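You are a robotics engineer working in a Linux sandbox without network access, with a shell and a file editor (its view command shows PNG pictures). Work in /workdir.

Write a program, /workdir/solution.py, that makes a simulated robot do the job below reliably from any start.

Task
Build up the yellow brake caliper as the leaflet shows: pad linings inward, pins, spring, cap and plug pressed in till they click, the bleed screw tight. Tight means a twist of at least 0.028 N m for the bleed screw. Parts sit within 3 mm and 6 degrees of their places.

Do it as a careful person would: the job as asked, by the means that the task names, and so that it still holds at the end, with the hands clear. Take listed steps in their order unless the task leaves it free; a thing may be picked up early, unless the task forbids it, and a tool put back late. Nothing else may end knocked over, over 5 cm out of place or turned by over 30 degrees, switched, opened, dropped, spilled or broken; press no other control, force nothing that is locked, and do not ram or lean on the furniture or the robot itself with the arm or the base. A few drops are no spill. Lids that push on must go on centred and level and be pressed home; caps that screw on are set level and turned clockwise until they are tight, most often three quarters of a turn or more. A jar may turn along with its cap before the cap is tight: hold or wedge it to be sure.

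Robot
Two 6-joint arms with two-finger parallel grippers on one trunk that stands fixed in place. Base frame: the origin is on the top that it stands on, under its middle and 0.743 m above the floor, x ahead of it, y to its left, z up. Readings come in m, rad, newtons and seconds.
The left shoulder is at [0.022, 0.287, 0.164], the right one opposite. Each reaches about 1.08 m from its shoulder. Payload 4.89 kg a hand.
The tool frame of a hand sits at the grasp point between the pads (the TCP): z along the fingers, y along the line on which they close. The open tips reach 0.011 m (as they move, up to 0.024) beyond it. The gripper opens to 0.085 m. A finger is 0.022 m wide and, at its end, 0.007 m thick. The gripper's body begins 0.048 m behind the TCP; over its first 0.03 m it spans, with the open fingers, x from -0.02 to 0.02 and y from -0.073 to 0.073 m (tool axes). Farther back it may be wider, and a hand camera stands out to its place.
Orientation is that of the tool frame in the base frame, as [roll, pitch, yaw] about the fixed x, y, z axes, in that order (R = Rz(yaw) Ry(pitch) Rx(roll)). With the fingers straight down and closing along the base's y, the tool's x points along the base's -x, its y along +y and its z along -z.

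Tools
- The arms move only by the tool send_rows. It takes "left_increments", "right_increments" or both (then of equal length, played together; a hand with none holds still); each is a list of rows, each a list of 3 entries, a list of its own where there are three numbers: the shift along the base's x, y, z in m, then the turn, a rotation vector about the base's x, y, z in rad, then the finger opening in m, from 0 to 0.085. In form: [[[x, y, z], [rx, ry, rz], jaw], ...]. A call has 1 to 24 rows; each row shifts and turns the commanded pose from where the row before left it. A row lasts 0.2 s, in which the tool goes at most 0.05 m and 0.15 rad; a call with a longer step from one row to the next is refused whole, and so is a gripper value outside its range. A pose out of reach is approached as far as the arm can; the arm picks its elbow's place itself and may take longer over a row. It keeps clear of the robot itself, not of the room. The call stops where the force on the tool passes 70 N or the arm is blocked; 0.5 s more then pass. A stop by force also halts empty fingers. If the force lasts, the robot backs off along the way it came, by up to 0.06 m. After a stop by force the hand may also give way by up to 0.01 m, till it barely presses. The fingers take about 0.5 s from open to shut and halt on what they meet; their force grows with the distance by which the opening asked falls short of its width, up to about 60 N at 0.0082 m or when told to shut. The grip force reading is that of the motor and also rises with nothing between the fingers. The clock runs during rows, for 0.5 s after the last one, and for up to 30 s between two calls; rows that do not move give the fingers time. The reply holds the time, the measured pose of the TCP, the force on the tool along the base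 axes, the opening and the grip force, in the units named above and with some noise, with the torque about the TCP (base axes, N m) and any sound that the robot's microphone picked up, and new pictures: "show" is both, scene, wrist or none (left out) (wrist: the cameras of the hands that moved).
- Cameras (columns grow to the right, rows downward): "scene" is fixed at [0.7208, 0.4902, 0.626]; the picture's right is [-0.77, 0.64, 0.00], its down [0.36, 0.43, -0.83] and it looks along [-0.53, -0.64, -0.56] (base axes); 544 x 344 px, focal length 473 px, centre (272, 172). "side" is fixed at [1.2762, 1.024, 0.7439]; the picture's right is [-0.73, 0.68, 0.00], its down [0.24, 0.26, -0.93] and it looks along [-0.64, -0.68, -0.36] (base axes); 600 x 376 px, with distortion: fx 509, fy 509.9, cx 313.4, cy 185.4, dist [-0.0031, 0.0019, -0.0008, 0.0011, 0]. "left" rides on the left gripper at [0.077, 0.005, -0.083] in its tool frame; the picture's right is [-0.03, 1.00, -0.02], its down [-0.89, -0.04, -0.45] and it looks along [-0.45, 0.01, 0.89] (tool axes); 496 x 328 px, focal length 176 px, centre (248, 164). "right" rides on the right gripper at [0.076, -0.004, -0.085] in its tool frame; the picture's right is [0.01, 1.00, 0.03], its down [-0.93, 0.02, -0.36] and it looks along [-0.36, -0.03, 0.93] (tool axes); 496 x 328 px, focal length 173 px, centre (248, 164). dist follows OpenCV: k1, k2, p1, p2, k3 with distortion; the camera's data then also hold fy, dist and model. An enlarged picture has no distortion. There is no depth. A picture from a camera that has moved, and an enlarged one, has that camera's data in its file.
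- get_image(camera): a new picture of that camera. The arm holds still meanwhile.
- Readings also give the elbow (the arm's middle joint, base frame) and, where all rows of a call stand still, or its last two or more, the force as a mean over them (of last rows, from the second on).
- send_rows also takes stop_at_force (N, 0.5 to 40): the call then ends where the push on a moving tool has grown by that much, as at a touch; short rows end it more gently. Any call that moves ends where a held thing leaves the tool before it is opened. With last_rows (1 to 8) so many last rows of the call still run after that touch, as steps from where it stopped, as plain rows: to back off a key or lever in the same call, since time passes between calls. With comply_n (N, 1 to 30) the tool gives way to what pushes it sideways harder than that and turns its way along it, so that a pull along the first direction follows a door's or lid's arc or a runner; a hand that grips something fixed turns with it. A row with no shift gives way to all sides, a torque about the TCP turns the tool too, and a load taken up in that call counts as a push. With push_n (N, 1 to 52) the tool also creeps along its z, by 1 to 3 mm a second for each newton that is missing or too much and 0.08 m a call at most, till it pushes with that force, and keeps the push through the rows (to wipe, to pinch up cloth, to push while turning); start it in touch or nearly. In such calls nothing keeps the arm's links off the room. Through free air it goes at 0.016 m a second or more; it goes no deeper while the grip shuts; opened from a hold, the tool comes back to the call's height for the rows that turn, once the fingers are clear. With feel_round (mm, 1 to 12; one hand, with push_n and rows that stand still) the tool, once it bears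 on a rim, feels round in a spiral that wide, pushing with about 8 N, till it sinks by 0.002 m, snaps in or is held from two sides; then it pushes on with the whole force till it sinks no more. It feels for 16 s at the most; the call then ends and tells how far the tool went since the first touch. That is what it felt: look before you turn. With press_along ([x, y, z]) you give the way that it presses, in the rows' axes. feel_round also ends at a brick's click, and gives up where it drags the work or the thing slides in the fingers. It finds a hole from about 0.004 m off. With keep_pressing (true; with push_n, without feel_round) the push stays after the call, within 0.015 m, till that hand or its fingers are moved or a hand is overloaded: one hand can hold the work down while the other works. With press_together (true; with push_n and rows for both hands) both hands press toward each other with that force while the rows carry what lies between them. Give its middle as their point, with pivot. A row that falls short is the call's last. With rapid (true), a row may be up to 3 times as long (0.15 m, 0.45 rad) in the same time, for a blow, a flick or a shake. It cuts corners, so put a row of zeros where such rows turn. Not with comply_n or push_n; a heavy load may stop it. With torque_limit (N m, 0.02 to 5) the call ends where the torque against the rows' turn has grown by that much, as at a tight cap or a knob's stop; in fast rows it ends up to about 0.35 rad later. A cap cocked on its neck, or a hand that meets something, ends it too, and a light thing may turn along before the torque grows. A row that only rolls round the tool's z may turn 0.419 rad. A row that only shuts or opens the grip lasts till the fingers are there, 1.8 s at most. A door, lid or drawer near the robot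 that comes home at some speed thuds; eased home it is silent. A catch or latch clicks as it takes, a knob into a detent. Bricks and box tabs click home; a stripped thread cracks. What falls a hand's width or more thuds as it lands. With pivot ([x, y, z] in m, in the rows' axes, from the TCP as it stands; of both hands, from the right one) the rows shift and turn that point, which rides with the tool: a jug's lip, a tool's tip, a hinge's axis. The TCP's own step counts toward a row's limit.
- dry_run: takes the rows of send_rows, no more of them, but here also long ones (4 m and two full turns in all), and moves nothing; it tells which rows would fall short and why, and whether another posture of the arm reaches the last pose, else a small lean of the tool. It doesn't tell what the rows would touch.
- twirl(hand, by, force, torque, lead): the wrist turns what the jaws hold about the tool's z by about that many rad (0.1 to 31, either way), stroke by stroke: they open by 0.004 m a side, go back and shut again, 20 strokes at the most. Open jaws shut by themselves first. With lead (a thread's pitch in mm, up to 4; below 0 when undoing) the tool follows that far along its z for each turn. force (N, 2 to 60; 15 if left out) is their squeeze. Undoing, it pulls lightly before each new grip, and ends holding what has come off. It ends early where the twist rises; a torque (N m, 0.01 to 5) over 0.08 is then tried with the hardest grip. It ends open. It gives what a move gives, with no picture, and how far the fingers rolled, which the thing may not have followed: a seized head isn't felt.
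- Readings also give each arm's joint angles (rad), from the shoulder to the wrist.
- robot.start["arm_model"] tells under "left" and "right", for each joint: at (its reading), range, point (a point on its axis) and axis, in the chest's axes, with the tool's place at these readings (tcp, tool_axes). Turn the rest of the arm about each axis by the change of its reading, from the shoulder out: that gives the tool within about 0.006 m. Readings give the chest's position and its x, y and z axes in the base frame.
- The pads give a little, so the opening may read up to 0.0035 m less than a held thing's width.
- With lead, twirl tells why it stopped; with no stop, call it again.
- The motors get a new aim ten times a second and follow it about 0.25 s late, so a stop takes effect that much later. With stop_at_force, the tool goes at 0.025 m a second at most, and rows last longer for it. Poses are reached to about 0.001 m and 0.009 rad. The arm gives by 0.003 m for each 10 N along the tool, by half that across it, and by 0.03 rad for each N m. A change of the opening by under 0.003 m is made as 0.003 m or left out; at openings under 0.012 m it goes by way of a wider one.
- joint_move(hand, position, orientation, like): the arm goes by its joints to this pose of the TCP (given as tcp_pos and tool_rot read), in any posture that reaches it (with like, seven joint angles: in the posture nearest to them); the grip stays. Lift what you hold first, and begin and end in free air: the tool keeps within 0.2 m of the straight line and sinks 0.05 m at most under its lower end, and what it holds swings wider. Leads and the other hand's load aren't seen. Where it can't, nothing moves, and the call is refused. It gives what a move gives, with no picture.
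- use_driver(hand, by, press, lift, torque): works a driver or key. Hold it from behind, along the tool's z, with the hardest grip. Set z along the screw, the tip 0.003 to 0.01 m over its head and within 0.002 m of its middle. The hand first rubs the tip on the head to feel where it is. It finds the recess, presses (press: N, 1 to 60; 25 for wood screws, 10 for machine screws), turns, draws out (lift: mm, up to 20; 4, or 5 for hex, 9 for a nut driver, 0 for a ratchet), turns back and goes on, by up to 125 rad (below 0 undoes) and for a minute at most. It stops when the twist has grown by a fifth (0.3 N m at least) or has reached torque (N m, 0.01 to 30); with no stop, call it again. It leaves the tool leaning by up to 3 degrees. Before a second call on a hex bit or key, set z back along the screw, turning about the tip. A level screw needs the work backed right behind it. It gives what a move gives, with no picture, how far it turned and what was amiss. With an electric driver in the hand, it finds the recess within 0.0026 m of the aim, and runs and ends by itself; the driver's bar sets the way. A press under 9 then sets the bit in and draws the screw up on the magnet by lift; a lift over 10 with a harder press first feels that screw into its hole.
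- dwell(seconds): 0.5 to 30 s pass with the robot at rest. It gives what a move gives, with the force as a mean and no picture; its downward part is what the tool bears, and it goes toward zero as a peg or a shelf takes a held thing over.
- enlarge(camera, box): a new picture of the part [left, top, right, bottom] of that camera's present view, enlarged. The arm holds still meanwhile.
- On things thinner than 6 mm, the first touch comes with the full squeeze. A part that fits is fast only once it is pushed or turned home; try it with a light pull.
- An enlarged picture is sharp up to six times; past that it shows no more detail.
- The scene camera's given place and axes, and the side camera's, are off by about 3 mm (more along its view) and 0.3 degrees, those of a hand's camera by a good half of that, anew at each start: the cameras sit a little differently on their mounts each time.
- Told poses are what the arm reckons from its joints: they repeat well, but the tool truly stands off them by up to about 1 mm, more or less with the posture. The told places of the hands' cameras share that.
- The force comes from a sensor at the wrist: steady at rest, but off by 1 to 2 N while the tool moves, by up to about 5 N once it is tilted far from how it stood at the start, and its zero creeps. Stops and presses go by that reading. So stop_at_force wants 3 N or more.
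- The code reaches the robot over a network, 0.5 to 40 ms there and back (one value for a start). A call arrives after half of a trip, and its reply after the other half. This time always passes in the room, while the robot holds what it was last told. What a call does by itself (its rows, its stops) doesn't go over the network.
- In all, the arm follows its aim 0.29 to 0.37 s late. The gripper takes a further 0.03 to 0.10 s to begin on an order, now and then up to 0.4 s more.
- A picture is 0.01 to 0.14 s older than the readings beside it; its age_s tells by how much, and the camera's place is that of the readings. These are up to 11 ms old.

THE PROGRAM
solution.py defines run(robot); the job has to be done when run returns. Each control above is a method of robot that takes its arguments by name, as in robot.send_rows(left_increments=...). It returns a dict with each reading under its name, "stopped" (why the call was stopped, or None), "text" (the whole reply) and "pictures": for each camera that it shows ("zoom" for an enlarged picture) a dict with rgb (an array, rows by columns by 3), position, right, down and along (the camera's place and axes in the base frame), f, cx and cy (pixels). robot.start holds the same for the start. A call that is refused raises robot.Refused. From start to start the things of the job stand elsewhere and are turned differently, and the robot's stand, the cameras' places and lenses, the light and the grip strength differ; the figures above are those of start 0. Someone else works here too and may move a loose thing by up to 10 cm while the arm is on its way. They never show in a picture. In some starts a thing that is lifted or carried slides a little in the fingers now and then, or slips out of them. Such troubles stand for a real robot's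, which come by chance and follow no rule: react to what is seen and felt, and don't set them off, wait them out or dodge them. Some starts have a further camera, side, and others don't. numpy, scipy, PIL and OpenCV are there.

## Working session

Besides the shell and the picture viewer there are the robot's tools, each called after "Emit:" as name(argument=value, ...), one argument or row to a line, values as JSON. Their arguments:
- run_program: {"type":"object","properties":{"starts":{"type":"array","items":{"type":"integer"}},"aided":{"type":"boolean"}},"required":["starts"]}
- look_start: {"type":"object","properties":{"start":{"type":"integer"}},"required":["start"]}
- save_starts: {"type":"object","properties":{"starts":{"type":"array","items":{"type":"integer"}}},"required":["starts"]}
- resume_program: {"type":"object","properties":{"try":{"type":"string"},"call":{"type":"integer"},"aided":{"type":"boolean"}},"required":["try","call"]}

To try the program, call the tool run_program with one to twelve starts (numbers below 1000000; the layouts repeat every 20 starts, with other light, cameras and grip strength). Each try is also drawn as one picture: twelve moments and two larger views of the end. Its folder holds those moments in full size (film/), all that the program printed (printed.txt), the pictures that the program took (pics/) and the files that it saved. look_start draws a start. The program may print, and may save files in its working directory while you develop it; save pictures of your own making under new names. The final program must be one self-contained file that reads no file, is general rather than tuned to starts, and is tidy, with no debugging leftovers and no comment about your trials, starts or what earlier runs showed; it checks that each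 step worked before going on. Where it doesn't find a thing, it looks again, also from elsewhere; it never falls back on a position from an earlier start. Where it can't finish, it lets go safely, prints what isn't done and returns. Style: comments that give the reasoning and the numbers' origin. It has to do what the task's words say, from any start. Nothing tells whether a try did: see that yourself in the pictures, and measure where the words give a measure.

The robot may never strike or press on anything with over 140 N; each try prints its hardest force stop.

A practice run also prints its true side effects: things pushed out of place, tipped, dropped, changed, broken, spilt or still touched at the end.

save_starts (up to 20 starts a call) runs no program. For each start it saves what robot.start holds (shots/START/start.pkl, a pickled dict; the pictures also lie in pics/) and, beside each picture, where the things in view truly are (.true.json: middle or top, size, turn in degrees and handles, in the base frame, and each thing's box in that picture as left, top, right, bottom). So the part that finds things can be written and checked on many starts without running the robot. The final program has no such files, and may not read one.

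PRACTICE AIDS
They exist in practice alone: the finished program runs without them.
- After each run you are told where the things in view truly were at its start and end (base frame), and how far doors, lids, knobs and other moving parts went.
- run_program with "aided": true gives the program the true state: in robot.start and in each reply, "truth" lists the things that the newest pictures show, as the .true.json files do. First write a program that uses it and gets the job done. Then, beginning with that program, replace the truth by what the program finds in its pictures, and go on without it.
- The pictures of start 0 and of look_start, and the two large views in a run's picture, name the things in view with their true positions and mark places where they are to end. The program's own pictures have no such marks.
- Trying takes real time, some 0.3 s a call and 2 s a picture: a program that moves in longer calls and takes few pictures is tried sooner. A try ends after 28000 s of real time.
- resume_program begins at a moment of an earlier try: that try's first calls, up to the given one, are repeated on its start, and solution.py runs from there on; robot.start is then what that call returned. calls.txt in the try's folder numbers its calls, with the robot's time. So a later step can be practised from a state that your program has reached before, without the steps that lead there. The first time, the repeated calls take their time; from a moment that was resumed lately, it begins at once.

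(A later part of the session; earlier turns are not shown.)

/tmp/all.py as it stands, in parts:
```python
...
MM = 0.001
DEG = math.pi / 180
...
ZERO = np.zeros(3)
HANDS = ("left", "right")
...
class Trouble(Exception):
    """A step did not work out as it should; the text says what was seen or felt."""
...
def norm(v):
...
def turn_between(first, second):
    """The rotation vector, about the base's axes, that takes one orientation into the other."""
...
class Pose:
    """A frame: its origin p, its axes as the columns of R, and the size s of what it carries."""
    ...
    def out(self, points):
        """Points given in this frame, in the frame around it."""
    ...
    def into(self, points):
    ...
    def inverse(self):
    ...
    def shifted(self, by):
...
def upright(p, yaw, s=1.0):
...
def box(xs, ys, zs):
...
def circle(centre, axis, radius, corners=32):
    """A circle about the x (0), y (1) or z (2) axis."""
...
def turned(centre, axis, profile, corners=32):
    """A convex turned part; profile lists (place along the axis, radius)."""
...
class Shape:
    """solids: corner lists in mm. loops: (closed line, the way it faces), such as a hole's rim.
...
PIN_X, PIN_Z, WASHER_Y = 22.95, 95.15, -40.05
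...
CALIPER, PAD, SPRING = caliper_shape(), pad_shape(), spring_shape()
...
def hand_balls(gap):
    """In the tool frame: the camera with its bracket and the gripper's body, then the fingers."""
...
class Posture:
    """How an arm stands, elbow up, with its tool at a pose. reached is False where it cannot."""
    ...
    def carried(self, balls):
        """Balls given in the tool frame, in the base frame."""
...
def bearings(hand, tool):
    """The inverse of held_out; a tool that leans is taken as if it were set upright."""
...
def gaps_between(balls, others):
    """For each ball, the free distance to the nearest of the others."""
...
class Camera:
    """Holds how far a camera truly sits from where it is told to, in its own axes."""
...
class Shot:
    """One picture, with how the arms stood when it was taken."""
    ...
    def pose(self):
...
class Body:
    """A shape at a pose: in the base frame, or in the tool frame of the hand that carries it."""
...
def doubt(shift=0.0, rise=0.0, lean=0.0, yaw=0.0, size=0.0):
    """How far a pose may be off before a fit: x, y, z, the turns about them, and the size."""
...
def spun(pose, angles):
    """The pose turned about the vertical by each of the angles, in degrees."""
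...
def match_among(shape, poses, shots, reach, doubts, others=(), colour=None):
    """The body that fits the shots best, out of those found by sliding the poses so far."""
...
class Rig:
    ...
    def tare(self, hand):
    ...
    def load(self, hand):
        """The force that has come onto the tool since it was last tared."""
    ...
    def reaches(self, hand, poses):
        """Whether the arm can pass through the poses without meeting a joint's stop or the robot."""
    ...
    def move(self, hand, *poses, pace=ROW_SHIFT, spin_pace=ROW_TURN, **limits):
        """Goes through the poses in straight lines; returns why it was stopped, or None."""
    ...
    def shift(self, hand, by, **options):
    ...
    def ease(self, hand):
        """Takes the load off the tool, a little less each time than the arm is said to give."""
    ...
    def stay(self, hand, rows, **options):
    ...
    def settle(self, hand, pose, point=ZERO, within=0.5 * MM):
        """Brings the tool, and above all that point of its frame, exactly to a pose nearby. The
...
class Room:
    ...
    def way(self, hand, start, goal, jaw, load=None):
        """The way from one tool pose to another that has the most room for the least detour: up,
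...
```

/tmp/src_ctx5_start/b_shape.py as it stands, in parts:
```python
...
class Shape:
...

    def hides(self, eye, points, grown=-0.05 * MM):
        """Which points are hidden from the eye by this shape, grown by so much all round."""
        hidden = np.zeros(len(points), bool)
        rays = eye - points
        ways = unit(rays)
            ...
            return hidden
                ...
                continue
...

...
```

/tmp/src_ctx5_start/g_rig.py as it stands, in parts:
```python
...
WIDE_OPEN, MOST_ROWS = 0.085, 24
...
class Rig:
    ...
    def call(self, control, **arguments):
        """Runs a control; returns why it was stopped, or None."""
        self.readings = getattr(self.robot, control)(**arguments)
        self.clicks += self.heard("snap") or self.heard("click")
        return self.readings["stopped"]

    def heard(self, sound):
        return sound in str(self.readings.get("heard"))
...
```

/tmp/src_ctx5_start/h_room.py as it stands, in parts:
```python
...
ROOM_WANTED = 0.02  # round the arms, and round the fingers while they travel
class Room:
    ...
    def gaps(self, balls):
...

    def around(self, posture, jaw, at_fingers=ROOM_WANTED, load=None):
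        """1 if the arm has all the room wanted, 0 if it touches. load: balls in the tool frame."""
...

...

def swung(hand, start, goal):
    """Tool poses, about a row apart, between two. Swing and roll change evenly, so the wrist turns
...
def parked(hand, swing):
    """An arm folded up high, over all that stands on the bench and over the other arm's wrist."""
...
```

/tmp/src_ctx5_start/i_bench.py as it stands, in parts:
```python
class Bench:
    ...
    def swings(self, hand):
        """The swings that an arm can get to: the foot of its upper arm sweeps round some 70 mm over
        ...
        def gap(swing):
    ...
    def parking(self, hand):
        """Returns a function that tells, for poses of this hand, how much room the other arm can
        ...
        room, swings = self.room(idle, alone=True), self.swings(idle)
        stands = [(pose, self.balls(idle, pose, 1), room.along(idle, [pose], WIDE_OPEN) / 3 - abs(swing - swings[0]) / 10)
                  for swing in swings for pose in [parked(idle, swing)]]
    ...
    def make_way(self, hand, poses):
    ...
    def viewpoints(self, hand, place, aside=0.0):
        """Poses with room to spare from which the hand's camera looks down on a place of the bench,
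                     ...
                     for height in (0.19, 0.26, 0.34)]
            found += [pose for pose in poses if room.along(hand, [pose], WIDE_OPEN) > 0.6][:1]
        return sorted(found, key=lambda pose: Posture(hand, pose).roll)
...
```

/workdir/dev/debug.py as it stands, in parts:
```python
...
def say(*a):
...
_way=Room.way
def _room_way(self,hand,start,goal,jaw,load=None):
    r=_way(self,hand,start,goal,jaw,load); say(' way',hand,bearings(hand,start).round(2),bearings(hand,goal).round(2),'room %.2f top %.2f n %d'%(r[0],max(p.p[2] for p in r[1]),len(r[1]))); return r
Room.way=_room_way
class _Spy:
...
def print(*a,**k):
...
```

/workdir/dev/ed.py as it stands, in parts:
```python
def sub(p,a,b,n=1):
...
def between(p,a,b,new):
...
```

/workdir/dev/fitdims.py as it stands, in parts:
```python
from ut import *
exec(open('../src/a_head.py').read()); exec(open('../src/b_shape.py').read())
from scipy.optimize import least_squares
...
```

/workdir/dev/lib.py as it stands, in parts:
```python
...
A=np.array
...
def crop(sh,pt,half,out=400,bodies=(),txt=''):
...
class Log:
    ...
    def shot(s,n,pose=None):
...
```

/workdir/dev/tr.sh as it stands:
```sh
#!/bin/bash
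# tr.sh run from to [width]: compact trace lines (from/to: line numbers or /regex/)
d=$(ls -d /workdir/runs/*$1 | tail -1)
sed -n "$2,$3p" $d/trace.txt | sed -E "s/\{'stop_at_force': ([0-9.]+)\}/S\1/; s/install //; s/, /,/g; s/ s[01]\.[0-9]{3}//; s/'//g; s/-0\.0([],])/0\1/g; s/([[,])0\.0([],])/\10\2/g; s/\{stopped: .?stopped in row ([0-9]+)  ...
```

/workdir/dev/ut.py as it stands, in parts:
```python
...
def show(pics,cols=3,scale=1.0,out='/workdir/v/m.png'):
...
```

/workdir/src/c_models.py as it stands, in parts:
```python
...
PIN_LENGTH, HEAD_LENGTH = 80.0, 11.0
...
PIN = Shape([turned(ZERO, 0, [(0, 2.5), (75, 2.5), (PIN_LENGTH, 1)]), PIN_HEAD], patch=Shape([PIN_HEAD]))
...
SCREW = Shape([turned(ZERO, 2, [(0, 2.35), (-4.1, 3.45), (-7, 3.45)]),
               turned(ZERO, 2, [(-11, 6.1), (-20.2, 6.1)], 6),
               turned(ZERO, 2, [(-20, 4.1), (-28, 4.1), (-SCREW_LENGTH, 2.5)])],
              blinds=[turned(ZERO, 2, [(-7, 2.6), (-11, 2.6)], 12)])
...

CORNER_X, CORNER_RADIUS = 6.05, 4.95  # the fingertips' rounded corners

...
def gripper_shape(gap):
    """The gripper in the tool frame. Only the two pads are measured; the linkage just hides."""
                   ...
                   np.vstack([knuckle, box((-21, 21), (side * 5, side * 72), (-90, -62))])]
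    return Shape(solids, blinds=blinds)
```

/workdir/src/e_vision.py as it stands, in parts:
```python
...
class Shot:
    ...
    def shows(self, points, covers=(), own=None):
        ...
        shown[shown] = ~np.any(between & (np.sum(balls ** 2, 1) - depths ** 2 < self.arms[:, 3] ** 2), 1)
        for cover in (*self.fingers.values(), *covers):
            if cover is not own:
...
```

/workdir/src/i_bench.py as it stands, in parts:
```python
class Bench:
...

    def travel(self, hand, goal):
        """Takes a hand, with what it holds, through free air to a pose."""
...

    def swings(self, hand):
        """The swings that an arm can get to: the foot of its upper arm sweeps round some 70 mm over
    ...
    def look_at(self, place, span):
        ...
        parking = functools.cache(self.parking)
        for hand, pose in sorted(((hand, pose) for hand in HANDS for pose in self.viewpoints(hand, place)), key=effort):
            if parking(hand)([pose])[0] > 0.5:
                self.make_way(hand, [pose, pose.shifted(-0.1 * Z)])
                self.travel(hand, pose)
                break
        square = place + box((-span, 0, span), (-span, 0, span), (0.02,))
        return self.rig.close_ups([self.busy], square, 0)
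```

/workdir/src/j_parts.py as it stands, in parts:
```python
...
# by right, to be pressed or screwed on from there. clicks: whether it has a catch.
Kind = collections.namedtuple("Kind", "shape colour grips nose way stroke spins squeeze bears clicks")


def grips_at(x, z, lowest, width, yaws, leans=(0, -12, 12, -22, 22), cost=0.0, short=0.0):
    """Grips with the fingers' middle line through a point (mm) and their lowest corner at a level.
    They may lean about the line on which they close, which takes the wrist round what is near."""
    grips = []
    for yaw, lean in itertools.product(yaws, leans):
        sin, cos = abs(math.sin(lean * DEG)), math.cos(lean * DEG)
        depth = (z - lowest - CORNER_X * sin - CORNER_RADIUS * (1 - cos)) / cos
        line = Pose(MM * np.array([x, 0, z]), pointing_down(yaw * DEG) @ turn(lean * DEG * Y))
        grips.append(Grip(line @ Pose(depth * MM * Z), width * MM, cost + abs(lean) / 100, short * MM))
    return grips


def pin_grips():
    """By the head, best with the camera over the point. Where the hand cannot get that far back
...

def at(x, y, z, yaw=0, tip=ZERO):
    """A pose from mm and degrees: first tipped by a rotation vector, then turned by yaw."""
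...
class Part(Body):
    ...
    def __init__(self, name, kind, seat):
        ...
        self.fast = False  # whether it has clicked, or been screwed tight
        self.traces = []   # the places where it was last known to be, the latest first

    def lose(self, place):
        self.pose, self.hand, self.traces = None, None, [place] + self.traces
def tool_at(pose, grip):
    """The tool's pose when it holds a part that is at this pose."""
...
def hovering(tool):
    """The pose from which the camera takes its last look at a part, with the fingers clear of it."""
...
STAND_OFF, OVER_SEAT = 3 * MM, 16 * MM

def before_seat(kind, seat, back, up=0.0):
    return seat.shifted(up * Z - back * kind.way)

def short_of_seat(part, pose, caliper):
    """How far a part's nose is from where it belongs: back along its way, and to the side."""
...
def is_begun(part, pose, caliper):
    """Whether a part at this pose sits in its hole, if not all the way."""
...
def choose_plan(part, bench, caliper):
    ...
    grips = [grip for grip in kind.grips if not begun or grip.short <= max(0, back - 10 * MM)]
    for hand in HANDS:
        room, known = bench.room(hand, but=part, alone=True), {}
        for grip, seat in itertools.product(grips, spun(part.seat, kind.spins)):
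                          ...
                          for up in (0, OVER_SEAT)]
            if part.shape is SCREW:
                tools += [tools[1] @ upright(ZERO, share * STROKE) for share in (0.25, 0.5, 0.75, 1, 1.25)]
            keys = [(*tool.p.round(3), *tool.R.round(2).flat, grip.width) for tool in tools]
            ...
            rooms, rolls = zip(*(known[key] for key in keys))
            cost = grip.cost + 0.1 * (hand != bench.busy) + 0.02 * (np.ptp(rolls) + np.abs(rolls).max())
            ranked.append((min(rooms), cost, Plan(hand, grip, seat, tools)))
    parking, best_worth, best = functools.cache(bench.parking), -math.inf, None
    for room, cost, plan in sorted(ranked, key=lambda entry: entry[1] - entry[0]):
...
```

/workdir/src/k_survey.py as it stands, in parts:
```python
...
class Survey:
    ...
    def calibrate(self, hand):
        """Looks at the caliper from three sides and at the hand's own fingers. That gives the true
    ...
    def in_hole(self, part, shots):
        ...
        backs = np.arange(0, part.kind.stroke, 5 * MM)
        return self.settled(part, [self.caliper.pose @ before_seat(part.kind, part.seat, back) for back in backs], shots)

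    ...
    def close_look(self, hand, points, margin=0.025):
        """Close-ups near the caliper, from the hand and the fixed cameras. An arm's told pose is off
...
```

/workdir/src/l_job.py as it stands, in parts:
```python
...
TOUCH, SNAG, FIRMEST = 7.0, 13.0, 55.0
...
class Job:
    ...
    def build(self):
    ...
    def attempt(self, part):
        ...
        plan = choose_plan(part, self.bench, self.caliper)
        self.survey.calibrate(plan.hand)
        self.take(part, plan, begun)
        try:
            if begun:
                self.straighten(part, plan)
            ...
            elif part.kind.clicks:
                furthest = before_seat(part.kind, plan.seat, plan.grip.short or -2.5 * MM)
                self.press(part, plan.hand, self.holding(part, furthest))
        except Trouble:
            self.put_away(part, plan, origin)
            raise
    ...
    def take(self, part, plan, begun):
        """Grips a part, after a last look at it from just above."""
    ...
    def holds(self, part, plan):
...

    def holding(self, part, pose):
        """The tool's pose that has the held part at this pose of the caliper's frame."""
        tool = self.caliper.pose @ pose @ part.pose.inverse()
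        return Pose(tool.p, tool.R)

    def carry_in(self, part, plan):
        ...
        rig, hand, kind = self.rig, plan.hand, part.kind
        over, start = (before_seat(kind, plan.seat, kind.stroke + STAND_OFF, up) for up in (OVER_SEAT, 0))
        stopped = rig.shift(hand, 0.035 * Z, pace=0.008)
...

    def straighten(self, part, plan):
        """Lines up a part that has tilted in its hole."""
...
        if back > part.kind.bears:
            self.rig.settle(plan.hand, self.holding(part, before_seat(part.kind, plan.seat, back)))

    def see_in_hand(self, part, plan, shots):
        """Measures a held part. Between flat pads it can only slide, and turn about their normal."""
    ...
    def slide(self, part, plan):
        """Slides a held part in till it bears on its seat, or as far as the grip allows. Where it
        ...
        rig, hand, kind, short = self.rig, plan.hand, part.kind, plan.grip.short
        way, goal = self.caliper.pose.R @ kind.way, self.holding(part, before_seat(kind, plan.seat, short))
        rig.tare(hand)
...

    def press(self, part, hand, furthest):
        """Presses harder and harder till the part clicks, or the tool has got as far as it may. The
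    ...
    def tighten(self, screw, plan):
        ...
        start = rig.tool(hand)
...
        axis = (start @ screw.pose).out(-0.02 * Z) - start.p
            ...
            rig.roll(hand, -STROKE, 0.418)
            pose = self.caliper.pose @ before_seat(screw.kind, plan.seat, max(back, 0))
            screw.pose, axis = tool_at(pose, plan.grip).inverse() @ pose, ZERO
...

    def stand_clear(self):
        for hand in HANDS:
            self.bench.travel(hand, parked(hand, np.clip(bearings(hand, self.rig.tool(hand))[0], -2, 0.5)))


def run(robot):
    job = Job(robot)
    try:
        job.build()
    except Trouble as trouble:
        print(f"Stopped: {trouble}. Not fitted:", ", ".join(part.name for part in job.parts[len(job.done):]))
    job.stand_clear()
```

Emit:
resume_program(
  try="029_start66",
  call=217,
)

```text
start 66: the program ran to its end; ended at 375 s after 65 calls; force stops 0; side effects: bc pin1 is still touched; picture: runs/031_start66/film.png
truly, at the start (base frame, m): caliper pad middle [0.054, 0.135, 0.044], turned 90.0 degrees; caliper pad middle [0.123, 0.135, 0.044], turned 90.0 degrees; pad pin middle [0.221, -0.234, 0.025], turned -83.0 degrees; pad pin middle [0.227, -0.283, 0.025], turned -83.0 degrees; pad spring middle [0.194, 0.23, 0.006], turned -93.0 degrees; bleed screw middle [0.284, -0.326, 0.017], turned -40.0 degrees; dust cap middle [0.198, -0.328, 0.02], turned -157.0 degrees; inlet plug middle [0.29, -0.376, 0.015], turned -92.0 degrees; leaflet middle [0.44, -0.158, 0.129], turned -90.0 degrees; brake cleaner can middle [0.564, 0.404, 0.108], turned -78.0 degrees
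truly, at the end (base frame, m): caliper pad middle [0.115, -0.053, 0.064], turned 89.0 degrees; caliper pad middle [0.154, -0.053, 0.064], turned -91.0 degrees; pad pin middle [0.221, -0.234, 0.025], turned -83.0 degrees; pad pin middle [0.076, -0.026, 0.112], turned -91.0 degrees; pad spring middle [0.194, 0.23, 0.006], turned -93.0 degrees; bleed screw middle [0.284, -0.326, 0.017], turned -40.0 degrees; dust cap middle [0.198, -0.328, 0.02], turned -157.0 degrees; inlet plug middle [0.29, -0.376, 0.015], turned -92.0 degrees; pad rack middle [0.088, 0.134, 0.008], turned -90.0 degrees; small parts block middle [0.236, -0.307, 0.009], turned -83.0 degrees; leaflet middle [0.44, -0.158, 0.129], turned -90.0 degrees
down [ -2.9 -27.3  94.2] True
down [ -3.3 -32.3  93.3] True
down [ -3.4 -35.7  84.3] False
down [ -2.7 -39.7  84.6] False
down [ -3.2 -45.   84.1] False
back [ 11.3   0.  124.9] stopped in row 3 (left hand): the force on the tool changed 
back [ 1.450e+01 -1.000e-01  1.095e+02] stopped in row 3 (left hand): the force on the tool changed 
back [  9.3 -15.4 110.5] stopped in row 3 (left hand): the force on the tool changed 
back [ -1.9 -21.9 110.1] None
back [ -1.9 -26.4 109.5] None
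```

Emit:
save_starts(
  starts=[900003,900023,900043,900063,900083,900006,900026,900046,900066,900086,900019,900039,900059,900079,900099],
)

```text
shots/900003: start.pkl, pics/000_scene.true.json, pics/000_right.true.json, pics/000_left.true.json, pics/000_side.true.json
shots/900023: start.pkl, pics/000_scene.true.json, pics/000_right.true.json, pics/000_left.true.json, pics/000_side.true.json
shots/900043: start.pkl, pics/000_scene.true.json, pics/000_right.true.json, pics/000_left.true.json, pics/000_side.true.json
shots/900063: start.pkl, pics/000_scene.true.json, pics/000_right.true.json, pics/000_left.true.json, pics/000_side.true.json
shots/900083: start.pkl, pics/000_scene.true.json, pics/000_right.true.json, pics/000_left.true.json, pics/000_side.true.json
shots/900006: start.pkl, pics/000_scene.true.json, pics/000_right.true.json, pics/000_left.true.json, pics/000_side.true.json
shots/900026: start.pkl, pics/000_scene.true.json, pics/000_right.true.json, pics/000_left.true.json, pics/000_side.true.json
shots/900046: start.pkl, pics/000_scene.true.json, pics/000_right.true.json, pics/000_left.true.json, pics/000_side.true.json
shots/900066: start.pkl, pics/000_scene.true.json, pics/000_right.true.json, pics/000_left.true.json, pics/000_side.true.json
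shots/900086: start.pkl, pics/000_scene.true.json, pics/000_right.true.json, pics/000_left.true.json, pics/000_side.true.json
shots/900019: start.pkl, pics/000_scene.true.json, pics/000_right.true.json, pics/000_left.true.json, pics/000_side.true.json
shots/900039: start.pkl, pics/000_scene.true.json, pics/000_right.true.json, pics/000_left.true.json, pics/000_side.true.json
shots/900059: start.pkl, pics/000_scene.true.json, pics/000_right.true.json, pics/000_left.true.json, pics/000_side.true.json
shots/900079: start.pkl, pics/000_scene.true.json, pics/000_right.true.json, pics/000_left.true.json, pics/000_side.true.json
shots/900099: start.pkl, pics/000_scene.true.json, pics/000_right.true.json, pics/000_left.true.json, pics/000_side.true.json
```

```bash
cd /workdir/dev && cat > t13.py <<'EOF'
from lib import *
for lay,(x,y,yaw) in {3:(0.133,0.0515,-85),6:(0.1345,-0.0525,-91),19:(0.1405,0.030,-96)}.items():
    for s in [lay]+[900000+lay+20*i for i in range(5)]:
        st=pickle.load(open(f'/workdir/shots/{s}/start.pkl','rb'))
        shots=[Shot(Camera(c,p),p,st) for c,p in st['pictures'].items()]
        T=[t for f in glob.glob(f'/workdir/shots/{s}/pics/*.true.json') for t in json.load(open(f))['things'] if t['name']=='caliper pad']
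        size=T[0]['size'][2]/0.0716; h=T[0]['centre'][2]-size*0.0481
        b=match_among(CALIPER,spun(upright((x,y,h),yaw*DEG,size),range(-12,13,3)),shots,0.04,doubt(0.01,0.002,0,0.1,0.01))
        tails=[b.pose.out(MM*A([px,WASHER_Y-91,PIN_Z])) for px in (-PIN_X,PIN_X)]
        print(s,(b.pose.p/MM).round(),round(b.pose.yaw/DEG,1),round(b.pose.s,3),round(b.match,2),(A(tails)/MM).round().tolist())
EOF
python t13.py
```

```text
3 [135.  50.  -5.] -84.5 1.021 0.4 [[-1.0, 61.0, 92.0], [4.0, 14.0, 92.0]]
900003 [133.  52.  -4.] -84.9 1.018 0.49 [[-2.0, 64.0, 93.0], [2.0, 17.0, 93.0]]
900023 [134.  51.  -6.] -85.1 1.016 0.6 [[-1.0, 63.0, 90.0], [3.0, 17.0, 90.0]]
900043 [133.  45.  -3.] -85.0 1.021 0.49 [[-3.0, 57.0, 94.0], [2.0, 10.0, 94.0]]
900063 [132.  57.  -3.] -86.3 1.02 0.52 [[-3.0, 72.0, 94.0], [0.0, 25.0, 94.0]]
900083 [142.  46.  -2.] -84.8 1.017 0.55 [[7.0, 57.0, 95.0], [11.0, 10.0, 95.0]]
6 [128. -54.  -4.] -91.1 1.047 0.46 [[-8.0, -27.0, 96.0], [-9.0, -75.0, 96.0]]
900006 [134. -46.  -6.] -91.2 1.04 0.57 [[-2.0, -19.0, 93.0], [-3.0, -67.0, 93.0]]
900026 [136. -52.  -6.] -91.4 1.037 0.57 [[0.0, -25.0, 92.0], [-1.0, -73.0, 92.0]]
900046 [139. -63.  -5.] -90.9 1.029 0.58 [[5.0, -37.0, 93.0], [4.0, -84.0, 93.0]]
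900066 [133. -54.  -9.] -91.3 1.042 0.63 [[-3.0, -27.0, 91.0], [-4.0, -75.0, 91.0]]
900086 [136. -52.  -8.] -91.3 1.039 0.56 [[1.0, -25.0, 91.0], [-0.0, -73.0, 91.0]]
19 [140.  28.  -5.] -96.4 0.991 0.64 [[14.0, 65.0, 89.0], [9.0, 20.0, 89.0]]
900019 [142.  34.  -7.] -96.3 0.989 0.64 [[16.0, 71.0, 87.0], [11.0, 26.0, 87.0]]
900039 [138.  34.  -3.] -96.0 0.99 0.44 [[11.0, 70.0, 91.0], [6.0, 25.0, 91.0]]
900059 [140.  37.  -1.] -96.5 0.991 0.56 [[13.0, 74.0, 94.0], [8.0, 29.0, 94.0]]
900079 [141.  28.  -6.] -96.2 0.988 0.55 [[15.0, 64.0, 88.0], [10.0, 19.0, 88.0]]
900099 [140.  22.  -5.] -96.7 0.991 0.49 [[14.0, 60.0, 90.0], [8.0, 15.0, 90.0]]
```

```bash
cd /workdir && n=$(grep -n "PRINT front pad" runs/029_start55/trace.txt | cut -d: -f1); dev/tr.sh 029_start55 $((n-7)) $((n+16)) 230; grep -h "fit#[0-9]* see_in_hand" runs/029_start{55,56,57,61,62,65}/trace.txt | awk '{print $4,$12,$13,$14,$15}' | tr '\n' ';'; n=$(grep -n "PRINT spring" runs/029_start62/trace.txt | cut -d: -f1); echo; dev/tr.sh 029_start62 $((n-4)) $((n+3)) 400
```

```text
  72.3  fit#47 match_among PAD [321.9,-289.6,86.7] [0,0.0,77.7] d[0,-0.9,0] m0.81 n604 [le32]
  73.4 take settle l 2  [321.9,-289.6,119.7] F [-0.2,1.0,-0.2] gap 14.9 0.2 
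  75.1 attempt take l 1 S7.0 [322.0,-289.8,94.2] F [-0.2,0.1,-0.2] gap 14.9 0.1 
  76.1 take grip l 1  [322.1,-289.9,94.3] F [0.3,0,0] gap 5.0 69.6 
  77.7 attempt carry_in l 5  [321.6,-289.7,129.3] F [0.1,0.7,-0.4] gap 0.0 57.9 {stopped: stopped in row 5 (left hand): the held thing left the tool; the commanded pose is now the measured one}
  78.7 let_go grip l 1  [321.6,-289.7,129.2] F [0,0.5,-0.4] gap 14.9 0.0 
  80.1 put_away let_go l 4  [321.6,-289.7,179.4] F [0.8,0.2,-0.7] gap 14.9 0.0 
  80.1 PRINT front pad: stopped in row 5 (left hand): the held thing left the tool; the commanded pose is now the measured one
  80.1  way left [ 1.04  0.74  0.18 -0.74] [ 1.06  0.78  0.19 -0.51] room 1.00 top 0.19 n 2
  81.5 look_at travel l 3  [326.0,-325.3,190.9] F [0.5,0.7,-0.1] gap 14.9 0.0 
  81.5  fit#48 follow RACK [359.5,-298.4,0.9] [0,0,77.7] d[-0.4,-1.5,0] m0.87 n559 [le33]
  81.5  fit#49 match_among PAD [320.8,-291.6,86.3] [0,0,77.7] d[0.8,3.3,0] m0.69 n340 [le33]
  81.5  fit#50 match_among PAD [321.2,-289.6,86.4] [-0.1,0,77.6] d[-0.3,-1.7,0] m0.83 n341 [le33]
  81.5  fit#51 match_among PAD [319.4,-299.6,86.3] [0,0,77.5] d[0.8,2.3,0] m0.74 n336 [le33]
  81.5  fit#52 match_among PAD [323.1,-282.0,86.3] [0,0,77.9] d[0,-1.0,0] m0.68 n324 [le33]
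  81.5 PLAN front pad left  cost 0.00 short 0.000 [[1.04,0.74,0.09,-0.75],[0.75,0.64,0.11,2.31]]
  81.5  way right [-0.31  0.27  0.6  -1.5 ] [-0.21  0.27  0.6  -1.5 ] room 1.00 top 0.60 n 1
  83.1 make_way travel r 2  [352.1,-346.4,600.2] F [0.8,-0.4,0] gap 85.1 0.0 
  83.1  way left [ 1.06  0.78  0.19 -0.51] [ 1.04  0.74  0.14 -0.75] room 1.00 top 0.17 n 2
  84.3 take travel l 3  [321.6,-289.5,144.2] F [0.1,0.3,-0.1] gap 14.9 0.0 
  84.3  fit#53 match_among PAD [321.0,-289.7,86.4] [-0.1,0,77.7] d[-0.2,0,0] m0.82 n609 [le34]
  84.3  fit#54 match_among PAD [321.0,-289.6,86.4] [-0.1,0,77.7] d[-0.2,-2.2,0] m0.82 n609 [le34]
  85.5 take settle l 2  [321.2,-290.5,119.7] F [0.3,1.1,-0.1] gap 14.9 0.0 
  86.3 take settle l 1  [320.3,-289.7,119.6] F [0.5,0.8,-0.2] gap 14.9 0.0 
PAD d[-0.2, 0.1, -0.3] m0.57;PAD d[0.0, -0.0, -1.2] m0.67;PIN d[-0.3, -0.0, 0.6] m0.65;PIN d[1.0, 0.0, 0.7] m0.73;SPRING d[0.0, 0.2, 2.3] m0.78;SCREW d[0.1, -0.0, -0.4] m0.55;PLUG d[0.5, 0.1, -0.3] m0.60;? d[1.1, -0.1, -1.0] m0.56;PAD d[-0.0, -0.2, -0.6] m0.58;PAD d[1.4, 0.1, -1.6] m0.70;PIN d[1.7, 0.0, -0.5] m0.65;PIN d[1.6, 0.0, -0.1] m0.68;SPRING d[0.3, -0.2, -0.1] m0.83;SCREW d[0.5, -0.1, -0.6] m0.52;PLUG d[0.2, -0.1, -0.3] m0.70;? d[-0.6, -0.0, -0.5] m0.68;PAD d[-0.0, 0.0, -0.6] m0.61;PAD d[0.3, -0.1, -1.5] m0.70;PIN d[0.2, 0.1, -0.1] m0.70;PIN d[0.8, 0.3, -0.2] m0.76;SPRING d[0.2, 0.1, 0.0] m0.84;SCREW d[-0.2, 0.2, 0.2] m0.48;PLUG d[0.0, 0.0, -0.6] m0.61;? d[0.6, 0.0, -0.9] m0.80;PAD d[0.5, 0.3, -0.8] m0.53;PAD d[-0.6, -0.3, -0.8] m0.73;PIN d[0.5, -0.5, -0.3] m0.64;PIN d[0.8, -0.5, -0.5] m0.69;SPRING d[0.0, -0.2, -0.2] m0.86;SCREW d[-0.4, 0.1, 0.4] m0.54;PLUG d[0.1, -0.1, -1.0] m0.71;? d[0.7, 0.0, -0.8] m0.53;PAD d[0.0, 0.6, 0.2] m0.49;PAD d[0.2, 0.1, -0.6] m0.68;PIN d[2.3, 0.1, 3.3] m0.25;PIN d[0.4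, -0.1, 0.1] m0.71;SPRING d[0.1, 0.3, 4.0] m0.83;SCREW d[0.7, 0.1, -0.8] m0.55;PLUG d[0.1, 0.1, -0.3] m0.58;? d[0.3, 0.1, -0.7] m0.62;PAD d[-0.3, -0.3, -0.1] m0.50;PAD d[-0.1, -0.1, -1.1] m0.68;PIN d[0.3, -0.3, 0.3] m0.64;PIN d[0.5, -0.1, 0.6] m0.60;SPRING d[0.4, 0.4, -0.0] m0.80;SCREW d[-0.3, 0.1, -0.2] m0.49;PLUG d[0.3, 0.0, -0.3] m0.51;? d[0.4, 0.0, -0.7] m0.62;
 173.3  fit#283 match_among SPRING [-120.3,-193.4,21.2] [180.0,0,90.6] d[0.8,-1.3,0] m0.18 n238 [le66]
 173.3  fit#284 match_among SPRING [-148.0,-232.1,21.2] [-180.0,0,2.0] d[-0.2,0,0.0] m0.12 n371 [le66]
 173.3  fit#285 match_among SPRING [-147.9,-236.4,21.2] [-180.0,0,1.4] d[-0.2,0.2,0] m0.13 n381 [le66]
 173.3  way left [1.57 0.76 0.18 0.78] [1.01 0.83 0.18 1.01] room -1.02 top 0.22 n 18
 173.3 PRINT spring: the left arm has no free way to [ 0.387 -0.354  0.185]
 173.3  way left [1.57 0.76 0.18 0.78] [1.04 0.67 0.18 1.04] room 1.00 top 0.28 n 18
 190.6 look_at travel l 19  [281.3,-222.8,185.1] F [0.4,-0.1,-0.2] gap 18.6 0.1 
 190.6  fit#286 match_among SPRING [200.5,-198.1,-4.9] [0,0,-179.5] d[0.3,-0.2,0] m0.19 n505 [le71]
```

```bash
cd /workdir/dev && cat > t12.py <<'EOF'
from lib import *
ims=[]
M=Shape([box((-100,68),(-23,23),(84,103)), np.vstack([circle((0,0,80),2,16),circle((-170,0,800),2,16)]), turned(ZERO,2,[(0,50),(40,50)])])
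for r,ns in (('029_start66',(118,79,34)),('029_start63',(126,78,32))):
    L=Log(r)
    for n in ns:
        sh=L.shot(n); im=crop(sh,A([0.02,0,0.08]),0.085,420,[Body(M,Pose())]); ims.append((255*(im/255.)**0.6).astype(np.uint8))
    del L
show(ims,3)
EOF
python t12.py
```

```text
(no output)
```

View /workdir/v/m.png

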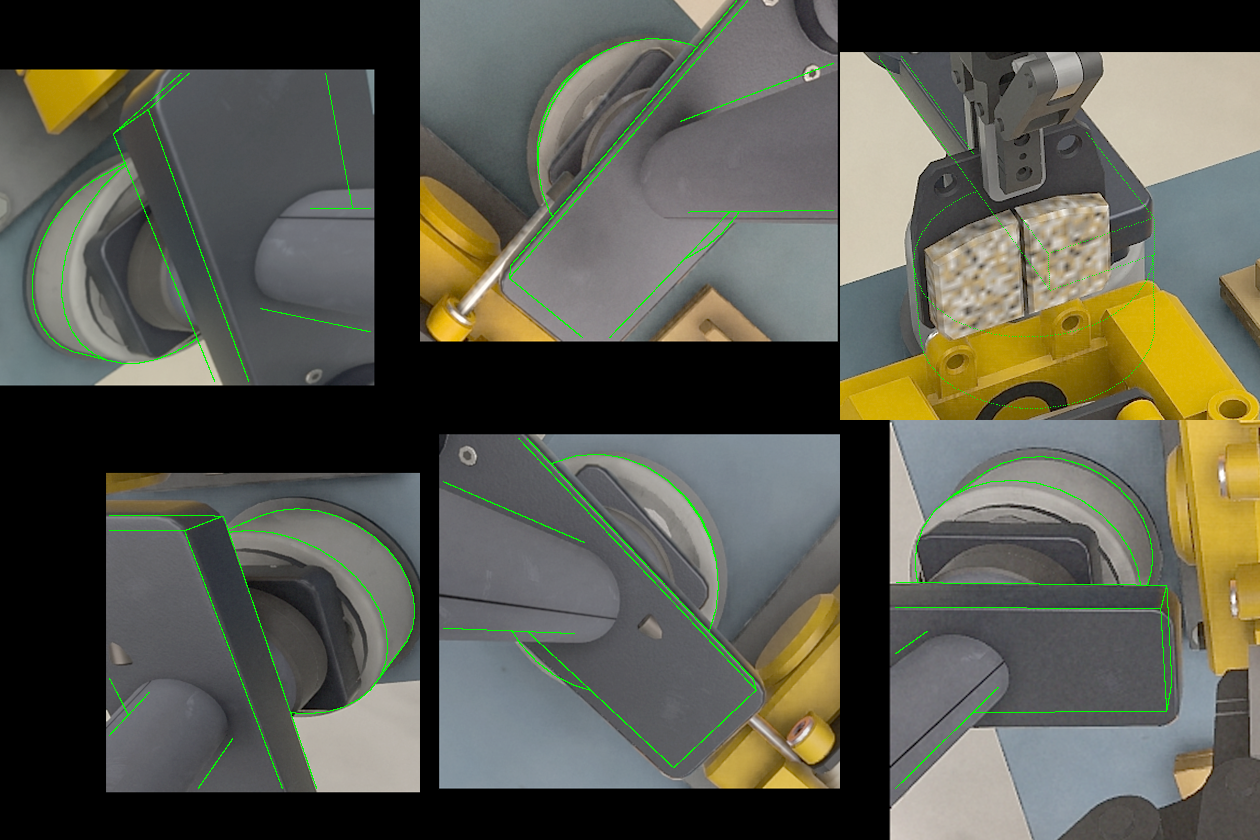

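```bash
cd /workdir && dev/tr.sh 029_start66 153 156 500; cd dev && python - <<'EOF'
from ed import *
# mast: what hides, and what a pin's head can meet
sub('c_models.py','''CORNER_X, CORNER_RADIUS = ''','''# The robot's mast, in the base frame: its leaning pole, its neck, and the bracket that juts from it.
MAST_POLE = np.vstack([circle((0, 0, 80), 2, 20.5), circle((-170, 0, 800), 2, 20.5)])
MAST_STEM = Shape([MAST_POLE, turned(ZERO, 2, [(0, 30), (90, 30)])])
MAST_VIEW = Shape([MAST_POLE, turned(ZERO, 2, [(0, 50), (45, 50)]), box((-100, 73), (-26, 26), (86, 106))])

CORNER_X, CORNER_RADIUS = ''')
sub('b_shape.py','''    def hides(self, eye''','''    def clearance(self, points):
        """How far the points stay outside this shape, at the least."""
        return min((points @ planes[:, :3].T + planes[:, 3]).max(1).min() for planes, _, _ in self.hulls)

    def hides(self, eye''')
sub('e_vision.py','for cover in (*self.fingers.values(), *covers):','for cover in (*self.fingers.values(), Body(MAST_VIEW, Pose()), *covers):')
between('j_parts.py','def before_seat(kind','def short_of_seat','''# Turns in the caliper's frame that swing a pin's head up or aside, the smallest first.
SLANTS = sorted(box(range(-12, 1), [0], range(-20, 21)), key=norm)


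def on_way(part, seat, caliper, back):
    """A part's pose so far before its seat. Where the mast stands close before the caliper, a pin
    enters aslant, by as little as takes its head past; its lug, 13 mm deep, has play for that."""
    pose = caliper.pose @ seat.shifted(-back * part.kind.way)
    if part.shape is not PIN:
        return pose
    hinge = Pose(pose.out(min(back + 6.5 * MM, PIN_LENGTH) * X), caliper.pose.R)
    slanted = (hinge @ at(0, 0, 0, 0, slant) @ hinge.inverse() @ pose for slant in SLANTS)
    return next((pin for pin in slanted if MAST_STEM.clearance(pin.out(PIN.patch.skin)) > 1.5 * MM), pose)


''')
between('j_parts.py','''    grips = []
    for yaw, cost in ((0, 0.0), (180, 0.6)):''','def at(x, y','''    grips = []
    for (yaw, cost), lean in itertools.product(((0, 0.0), (180, 0.6)), LEANS):
        ahead = 11.5 + abs(lean) / 7  # from the fingers' middle to where they meet the washer
        grips += grips_at(-ahead, 0, -8, 9.1, [yaw], [lean], cost)
        for x, width in ((2, 9.1), (17, 5), (25, 5), (34, 5), (39, 5), (43, 5), (47, 5)):
            grips += grips_at(x, 0, -8, width, [yaw], [lean], cost + 0.6 + x / 50, short=x + ahead + 1.5)
    return grips


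''')
sub('j_parts.py','def grips_at(x, z, lowest, width, yaws, leans=(0, -12, 12, -22, 22), cost','LEANS = (0, -12, 12, -22, 22)\n\n\ndef grips_at(x, z, lowest, width, yaws, leans=LEANS, cost')
sub('j_parts.py','bears clicks")\n\n\nLEANS','bears clicks")\n\nLEANS')
between('j_parts.py','''    for hand in HANDS:
        room, known = bench.room(hand, but=part, alone=True), {}''','''            if part.shape is SCREW:
                tools +=''','''    seats, before = spun(part.seat, kind.spins), functools.cache(lambda seat, by: on_way(part, seat, caliper, by))
    for hand in HANDS:
        room, known = bench.room(hand, but=part, alone=True), {}
        for grip, seat in itertools.product(grips, seats):
            if begun and norm(turn_between(part.pose.R, caliper.pose.R @ seat.R)) > 0.6:
                continue
            tools = [tool_at(part.pose, grip), tool_at(before(seat, grip.short), grip)]
            tools += [hovering(tool) for tool in tools]
            if not begun:
                tools += [tool_at(before(seat, kind.stroke + STAND_OFF), grip).shifted(up * Z) for up in (0, OVER_SEAT)]
''')
sub('j_parts.py','''            cost = grip.cost + 0.1 * (hand != bench.busy) + 0.02 * (np.ptp(rolls) + np.abs(rolls).max())
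''','''            cost = grip.cost + 0.1 * (hand != bench.busy) + 0.02 * (np.ptp(rolls) + np.abs(rolls).max())
            cost += sum(0.08 * (failed.hand == hand) + 0.05 * (failed.grip is grip) for failed in part.failures)
''')
sub('j_parts.py','''        self.traces = []   # the places where it was last known to be, the latest first
''','''        self.traces = []   # the places where it was last known to be, the latest first
        self.failures = []  # the plans that came to nothing
''')
p='/workdir/src/l_job.py'; s=open(p).read()
def rep(a,b):
    global s
    assert a in s,a; s=s.replace(a,b)
rep('''        self.survey.calibrate(plan.hand)
        self.take(part, plan, begun)
        try:
''','''        try:
            self.survey.calibrate(plan.hand)
            self.take(part, plan, begun)
''')
rep('''                furthest = before_seat(part.kind, plan.seat, plan.grip.short or -2.5 * MM)
                self.press(part, plan.hand, self.holding(part, furthest))
        except Trouble:
''','''                furthest = plan.grip.short + 2 * MM if plan.grip.short else -2.5 * MM
                self.press(part, plan.hand, self.holding(part, plan, furthest))
        except Trouble:
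            part.failures.append(plan)
''')
rep('''    def holding(self, part, pose):
        """The tool's pose that has the held part at this pose of the caliper's frame."""
        tool = self.caliper.pose @ pose @ part.pose.inverse()
        return Pose(tool.p, tool.R)
''','''    def holding(self, part, plan, back, up=0.0):
        """The tool's pose that has the held part so far before its seat, and so far over its way."""
        tool = on_way(part, plan.seat, self.caliper, back) @ part.pose.inverse()
        return Pose(tool.p + up * Z, tool.R)
''')
a=s.index('        over, start = (before_seat'); b=s.index('    def straighten')
s=s[:a]+'''        start = kind.stroke + STAND_OFF
        stopped = rig.shift(hand, 0.035 * Z, pace=0.008)
        if stopped:
            raise Trouble(stopped)
        self.bench.travel(hand, self.holding(part, plan, start, 2 * OVER_SEAT))
        for _ in range(3):
            rig.move(hand, self.holding(part, plan, start, OVER_SEAT), stop_at_force=TOUCH)
            skin = (rig.tool(hand) @ part.pose).out(part.shape.skin)
            self.see_in_hand(part, plan, self.survey.close_look(hand, np.vstack([skin, skin - OVER_SEAT * Z])))
            rig.settle(hand, self.holding(part, plan, start, OVER_SEAT), part.pose.out(kind.nose), 2 * MM)
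            if rig.move(hand, self.holding(part, plan, start), stop_at_force=TOUCH):
                continue
            rig.settle(hand, self.holding(part, plan, start), part.pose.out(kind.nose))
            if self.slide(part, plan):
                return True
            rig.move(hand, *self.along_way(part, plan, start), pace=0.008)
        return False

    def to_go(self, part, plan):
        """How far the held part is before its seat."""
        return short_of_seat(part, self.rig.tool(plan.hand) @ part.pose, self.caliper)[0]

    def along_way(self, part, plan, back):
        """Tool poses that take the held part on along its way, or back, to so far before its seat."""
        now = self.to_go(part, plan)
        poses = [self.holding(part, plan, step) for step in np.linspace(now, back, 2 + int(abs(now - back) / (5 * MM)))]
        return [pose.shifted(self.rig.tool(plan.hand).p - poses[0].p) for pose in poses[1:]]

'''+s[b:]
rep('''        back = short_of_seat(part, self.rig.tool(plan.hand) @ part.pose, self.caliper)[0]
        if back > part.kind.bears:
            self.rig.settle(plan.hand, self.holding(part, before_seat(part.kind, plan.seat, back)))
''','''        if self.to_go(part, plan) > part.kind.bears:
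            self.rig.settle(plan.hand, self.holding(part, plan, self.to_go(part, plan)))
''')
a=s.index('        way, goal = self.caliper.pose.R @ kind.way, self.holding'); b=s.index('    def press(')
s=s[:a]+'''        way = self.caliper.pose.R @ kind.way
        rig.tare(hand)
        clicks, snags = rig.clicks, 0
        while snags < 4:
            before = self.to_go(part, plan)
            rig.move(hand, *self.along_way(part, plan, short or min(before, 0) - 2 * MM),
                     stop_at_force=SNAG if part.shape is PIN else TOUCH)
            part.fast = rig.clicks > clicks
            if not self.holds(part, plan):
                raise Trouble("it slipped out of the fingers")
            if part.fast or self.to_go(part, plan) < max(short + 2 * MM, kind.bears):
                return True
            if before - self.to_go(part, plan) < 1.5 * MM:
                if self.fingers_meet(plan.hand, way) and is_begun(part, rig.tool(hand) @ part.pose, self.caliper):
                    return True
                snags += 1
                if 1 < snags < 4:
                    rig.stay(hand, 4, push_n=SNAG, feel_round=4, press_along=way.tolist())
                    rig.ease(hand)
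        return False

    def fingers_meet(self, hand, way):
        """Whether it is the fingers that bear on the caliper, as they do when a part has slid in them."""
        tips = gripper_shape(round(self.rig.gap(hand), 3)).patch.skin
        return CALIPER.clearance(self.caliper.pose.into(self.rig.tool(hand).out(tips) + 2 * MM * way)) < 0.3 * MM

'''+s[b:]
rep('back = short_of_seat(screw, start @ screw.pose, self.caliper)[0]','back = self.to_go(screw, plan)')
rep('pose = self.caliper.pose @ before_seat(screw.kind, plan.seat, max(back, 0))','pose = on_way(screw, plan.seat, self.caliper, max(back, 0))')
open(p,'w').write(s)
sub('c_models.py','return Shape(solids, blinds=blinds)','return Shape(solids, blinds=blinds, patch=Shape(solids))')
sub('k_survey.py','[self.caliper.pose @ before_seat(part.kind, part.seat, back) for back in backs]','[on_way(part, part.seat, self.caliper, back) for back in backs]')
between('i_bench.py','    def travel(self, hand, goal):','    def swings(','''    def route(self, hand, goal):
        """The poses that take a hand, with what it holds, through free air to a goal, or None."""
        loads = [thing.pose.out(thing.shape.skin[::12]) for thing in self.things if thing.hand == hand]
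        load = np.insert(loads[0], 3, 4 * MM, axis=1) if loads else None
        room, path = self.room(hand).way(hand, self.rig.tool(hand), goal, self.rig.jaws[hand], load)
        return path + [goal] if room > -0.25 and self.rig.reaches(hand, path) else None

    def travel(self, hand, goal, route=None):
        route = route or self.route(hand, goal)
        if not route:
            raise Trouble(f"the {hand} arm has no free way to {goal.p.round(3)}")
        stopped = self.rig.move(hand, *route)
        if stopped:
            raise Trouble(stopped)

''')
sub('i_bench.py','''        for hand, pose in sorted(((hand, pose) for hand in HANDS for pose in self.viewpoints(hand, place)), key=effort):
            if parking(hand)([pose])[0] > 0.5:
                self.make_way(hand, [pose, pose.shifted(-0.1 * Z)])
                self.travel(hand, pose)
                break
''','''        choices = sorted(((hand, pose) for hand in HANDS for pose in self.viewpoints(hand, place)), key=effort)
        for hand, pose in itertools.islice(((hand, pose) for hand, pose in choices if parking(hand)([pose])[0] > 0.5), 4):
            self.make_way(hand, [pose, pose.shifted(-0.1 * Z)])
            route = self.route(hand, pose)
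            if route:
                self.travel(hand, pose, route)
                break
''')
EOF
grep -n "before_seat" ../src/*.py
```

```text
 116.5 take settle l 1  [238.5,-282.2,41.2] F [-0.4,0.7,-0.4] gap 14.8 0.1 
 117.6 take grip l 1  [238.5,-282.2,41.1] F [-0.3,0.6,-0.5] gap 5.6 84.2 
 119.3 attempt carry_in l 5  [238.7,-282.5,77.0] F [-0.6,0.7,-1.2] gap 5.6 85.1 
 119.3  way left [ 1.14  0.71  0.08 -1.88] [ 1.28  0.43  0.14 -1.87] room 0.00 top 0.32 n 24
```

```bash
cd /workdir && dev/tr.sh 029_start66 157 157 500; grep -h DRY runs/029_start*/trace.txt runs/028_start*/trace.txt | cut -c1-260 | sort | uniq | head
```

```text
 119.3  DRY row 9,10,11,12,13,14,15,16,17,18 (row 9: the arm would meet the other arm; short by 0.032 m and 0.017 rad; another posture of the arm reaches the last pose)
 119.3  DRY row 9, 10, 11, 12, 13, 14, 15, 16, 17, 18 (row 9: the arm would meet the other arm; short by 0.032 m and 0.017 rad; another posture of the arm reaches the last pose)
```

```bash
cd /workdir/dev && python - <<'EOF'
from ed import *
between('h_room.py','    def around(self','def swung(','''    def around(self, posture, jaw, at_fingers=ROOM_WANTED):
        """1 if the arm has all the room wanted, 0 if it touches."""
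        if not posture.reached:
            return -9.0
        balls = hand_balls(round(jaw, 3))
        wanted = np.interp(balls[:, 2], [-0.09, -0.02], [ROOM_WANTED, at_fingers])
        shoulder, upper_arm, *rest = posture.arm
        hand = posture.carried(balls)
        hand_gaps = np.minimum(self.gaps(hand), gaps_between(hand, np.vstack([shoulder, upper_arm])))
        return min(1.0, (hand_gaps / wanted).min(), self.gaps(np.vstack([upper_arm, *rest])).min() / ROOM_WANTED)

    def along(self, hand, path, jaw, load):
        """The least room on a path: for the arm, and for its load (balls in the tool frame)."""
        postures = [Posture(hand, pose) for pose in path]
        return np.array([min(self.around(posture, jaw) for posture in postures),
                         self.gaps(np.vstack([posture.carried(load) for posture in postures])).min(initial=ROOM_WANTED) / ROOM_WANTED])

    def way(self, hand, start, goal, jaw, load, reaches):
        """The poses on the way from one to another that has the most room for the least detour: up,
        across and down, if need be by a bow out to the front. Its ends may be tighter than the rest.
        Returns None if there is no way that the arm also reaches."""
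        at_ends = self.along(hand, [start, goal], jaw, load)
        best_worth, best = -math.inf, None
        for bow, rise in sorted(itertools.product((0, 0.08, 0.2), (0, 0.04, 0.1, 0.16, 0.24, 0.32)), key=sum):
            if best_worth > at_ends.mean() + 1 - bow - rise:
                break
            level = min(start.p[2], goal.p[2]) + rise
            first, last = (pose.shifted(max(0, level - pose.p[2]) * Z) for pose in (start, goal))
            corners = [first, first.shifted(bow * X), last.shifted(bow * X), last]
            across = [pose for a, b in zip(corners, corners[1:]) for pose in swung(hand, a, b)] or [last]
            up, down = swung(hand, start, first), swung(hand, last, goal)
            room_across = self.along(hand, across, jaw, load)
            room = np.minimum(room_across, self.along(hand, up + down + [start], jaw, load))
            worth, path = room.mean() + room_across.min() - bow - rise, up + across + down
            if worth > best_worth and np.all(room > np.minimum(at_ends, 0) - 0.25) and reaches(hand, path):
                best_worth, best = worth, path + [goal]
        return best


''')
between('i_bench.py','        loads = [thing.pose.out','    def travel(','''        loads = [thing.pose.out(thing.shape.skin[::12]) for thing in self.things if thing.hand == hand]
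        load = np.insert(np.vstack([np.zeros((0, 3))] + loads), 3, 4 * MM, axis=1)
        return self.room(hand).way(hand, self.rig.tool(hand), goal, self.rig.jaws[hand], load, self.rig.reaches)

''')
sub('i_bench.py','room.along(idle, [pose], WIDE_OPEN) / 3','room.around(Posture(idle, pose), WIDE_OPEN) / 3')
sub('i_bench.py','room.along(hand, [pose], WIDE_OPEN) > 0.6','room.around(Posture(hand, pose), WIDE_OPEN) > 0.6')
between('dev/debug.py','def _room_way','Room.way=','''def _room_way(self,hand,start,goal,jaw,load,reaches):
    r=_way(self,hand,start,goal,jaw,load,reaches); say(' way',hand,bearings(hand,start).round(2),bearings(hand,goal).round(2),r and 'room %s top %.2f n %d'%(self.along(hand,r,jaw,load).round(2),max(p.p[2] for p in r),len(r))); return r
''')
between('l_job.py','    def stand_clear(self):',None,'''    def stand_clear(self):
        """Takes both hands up and away, the one that was at work first."""
        for hand in sorted(HANDS, key=lambda hand: hand != self.bench.busy):
            tool = self.rig.tool(hand)
            swing = bearings(hand, tool)[0]
            for pose in (parked(hand, min(swing, 0.5)), parked(hand, swing), tool.shifted(0.15 * Z)):
                route = self.bench.route(hand, pose)
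                if route:
                    self.rig.move(hand, *route)
                    break


def run(robot):
    job = Job(robot)
    try:
        job.build()
    except Trouble as trouble:
        print(f"Stopped: {trouble}. Not fitted:", ", ".join(part.name for part in job.parts[len(job.done):]))
    job.stand_clear()
''')
sub('g_rig.py','''        self.readings = getattr(self.robot, control)(**arguments)
''','''        try:
            self.readings = getattr(self.robot, control)(**arguments)
        except self.robot.Refused as refusal:
            return f"the robot refused: {refusal}"
''')
EOF
cd ..; ./mk.sh debug.py
```

```text
2022 solution.py
```

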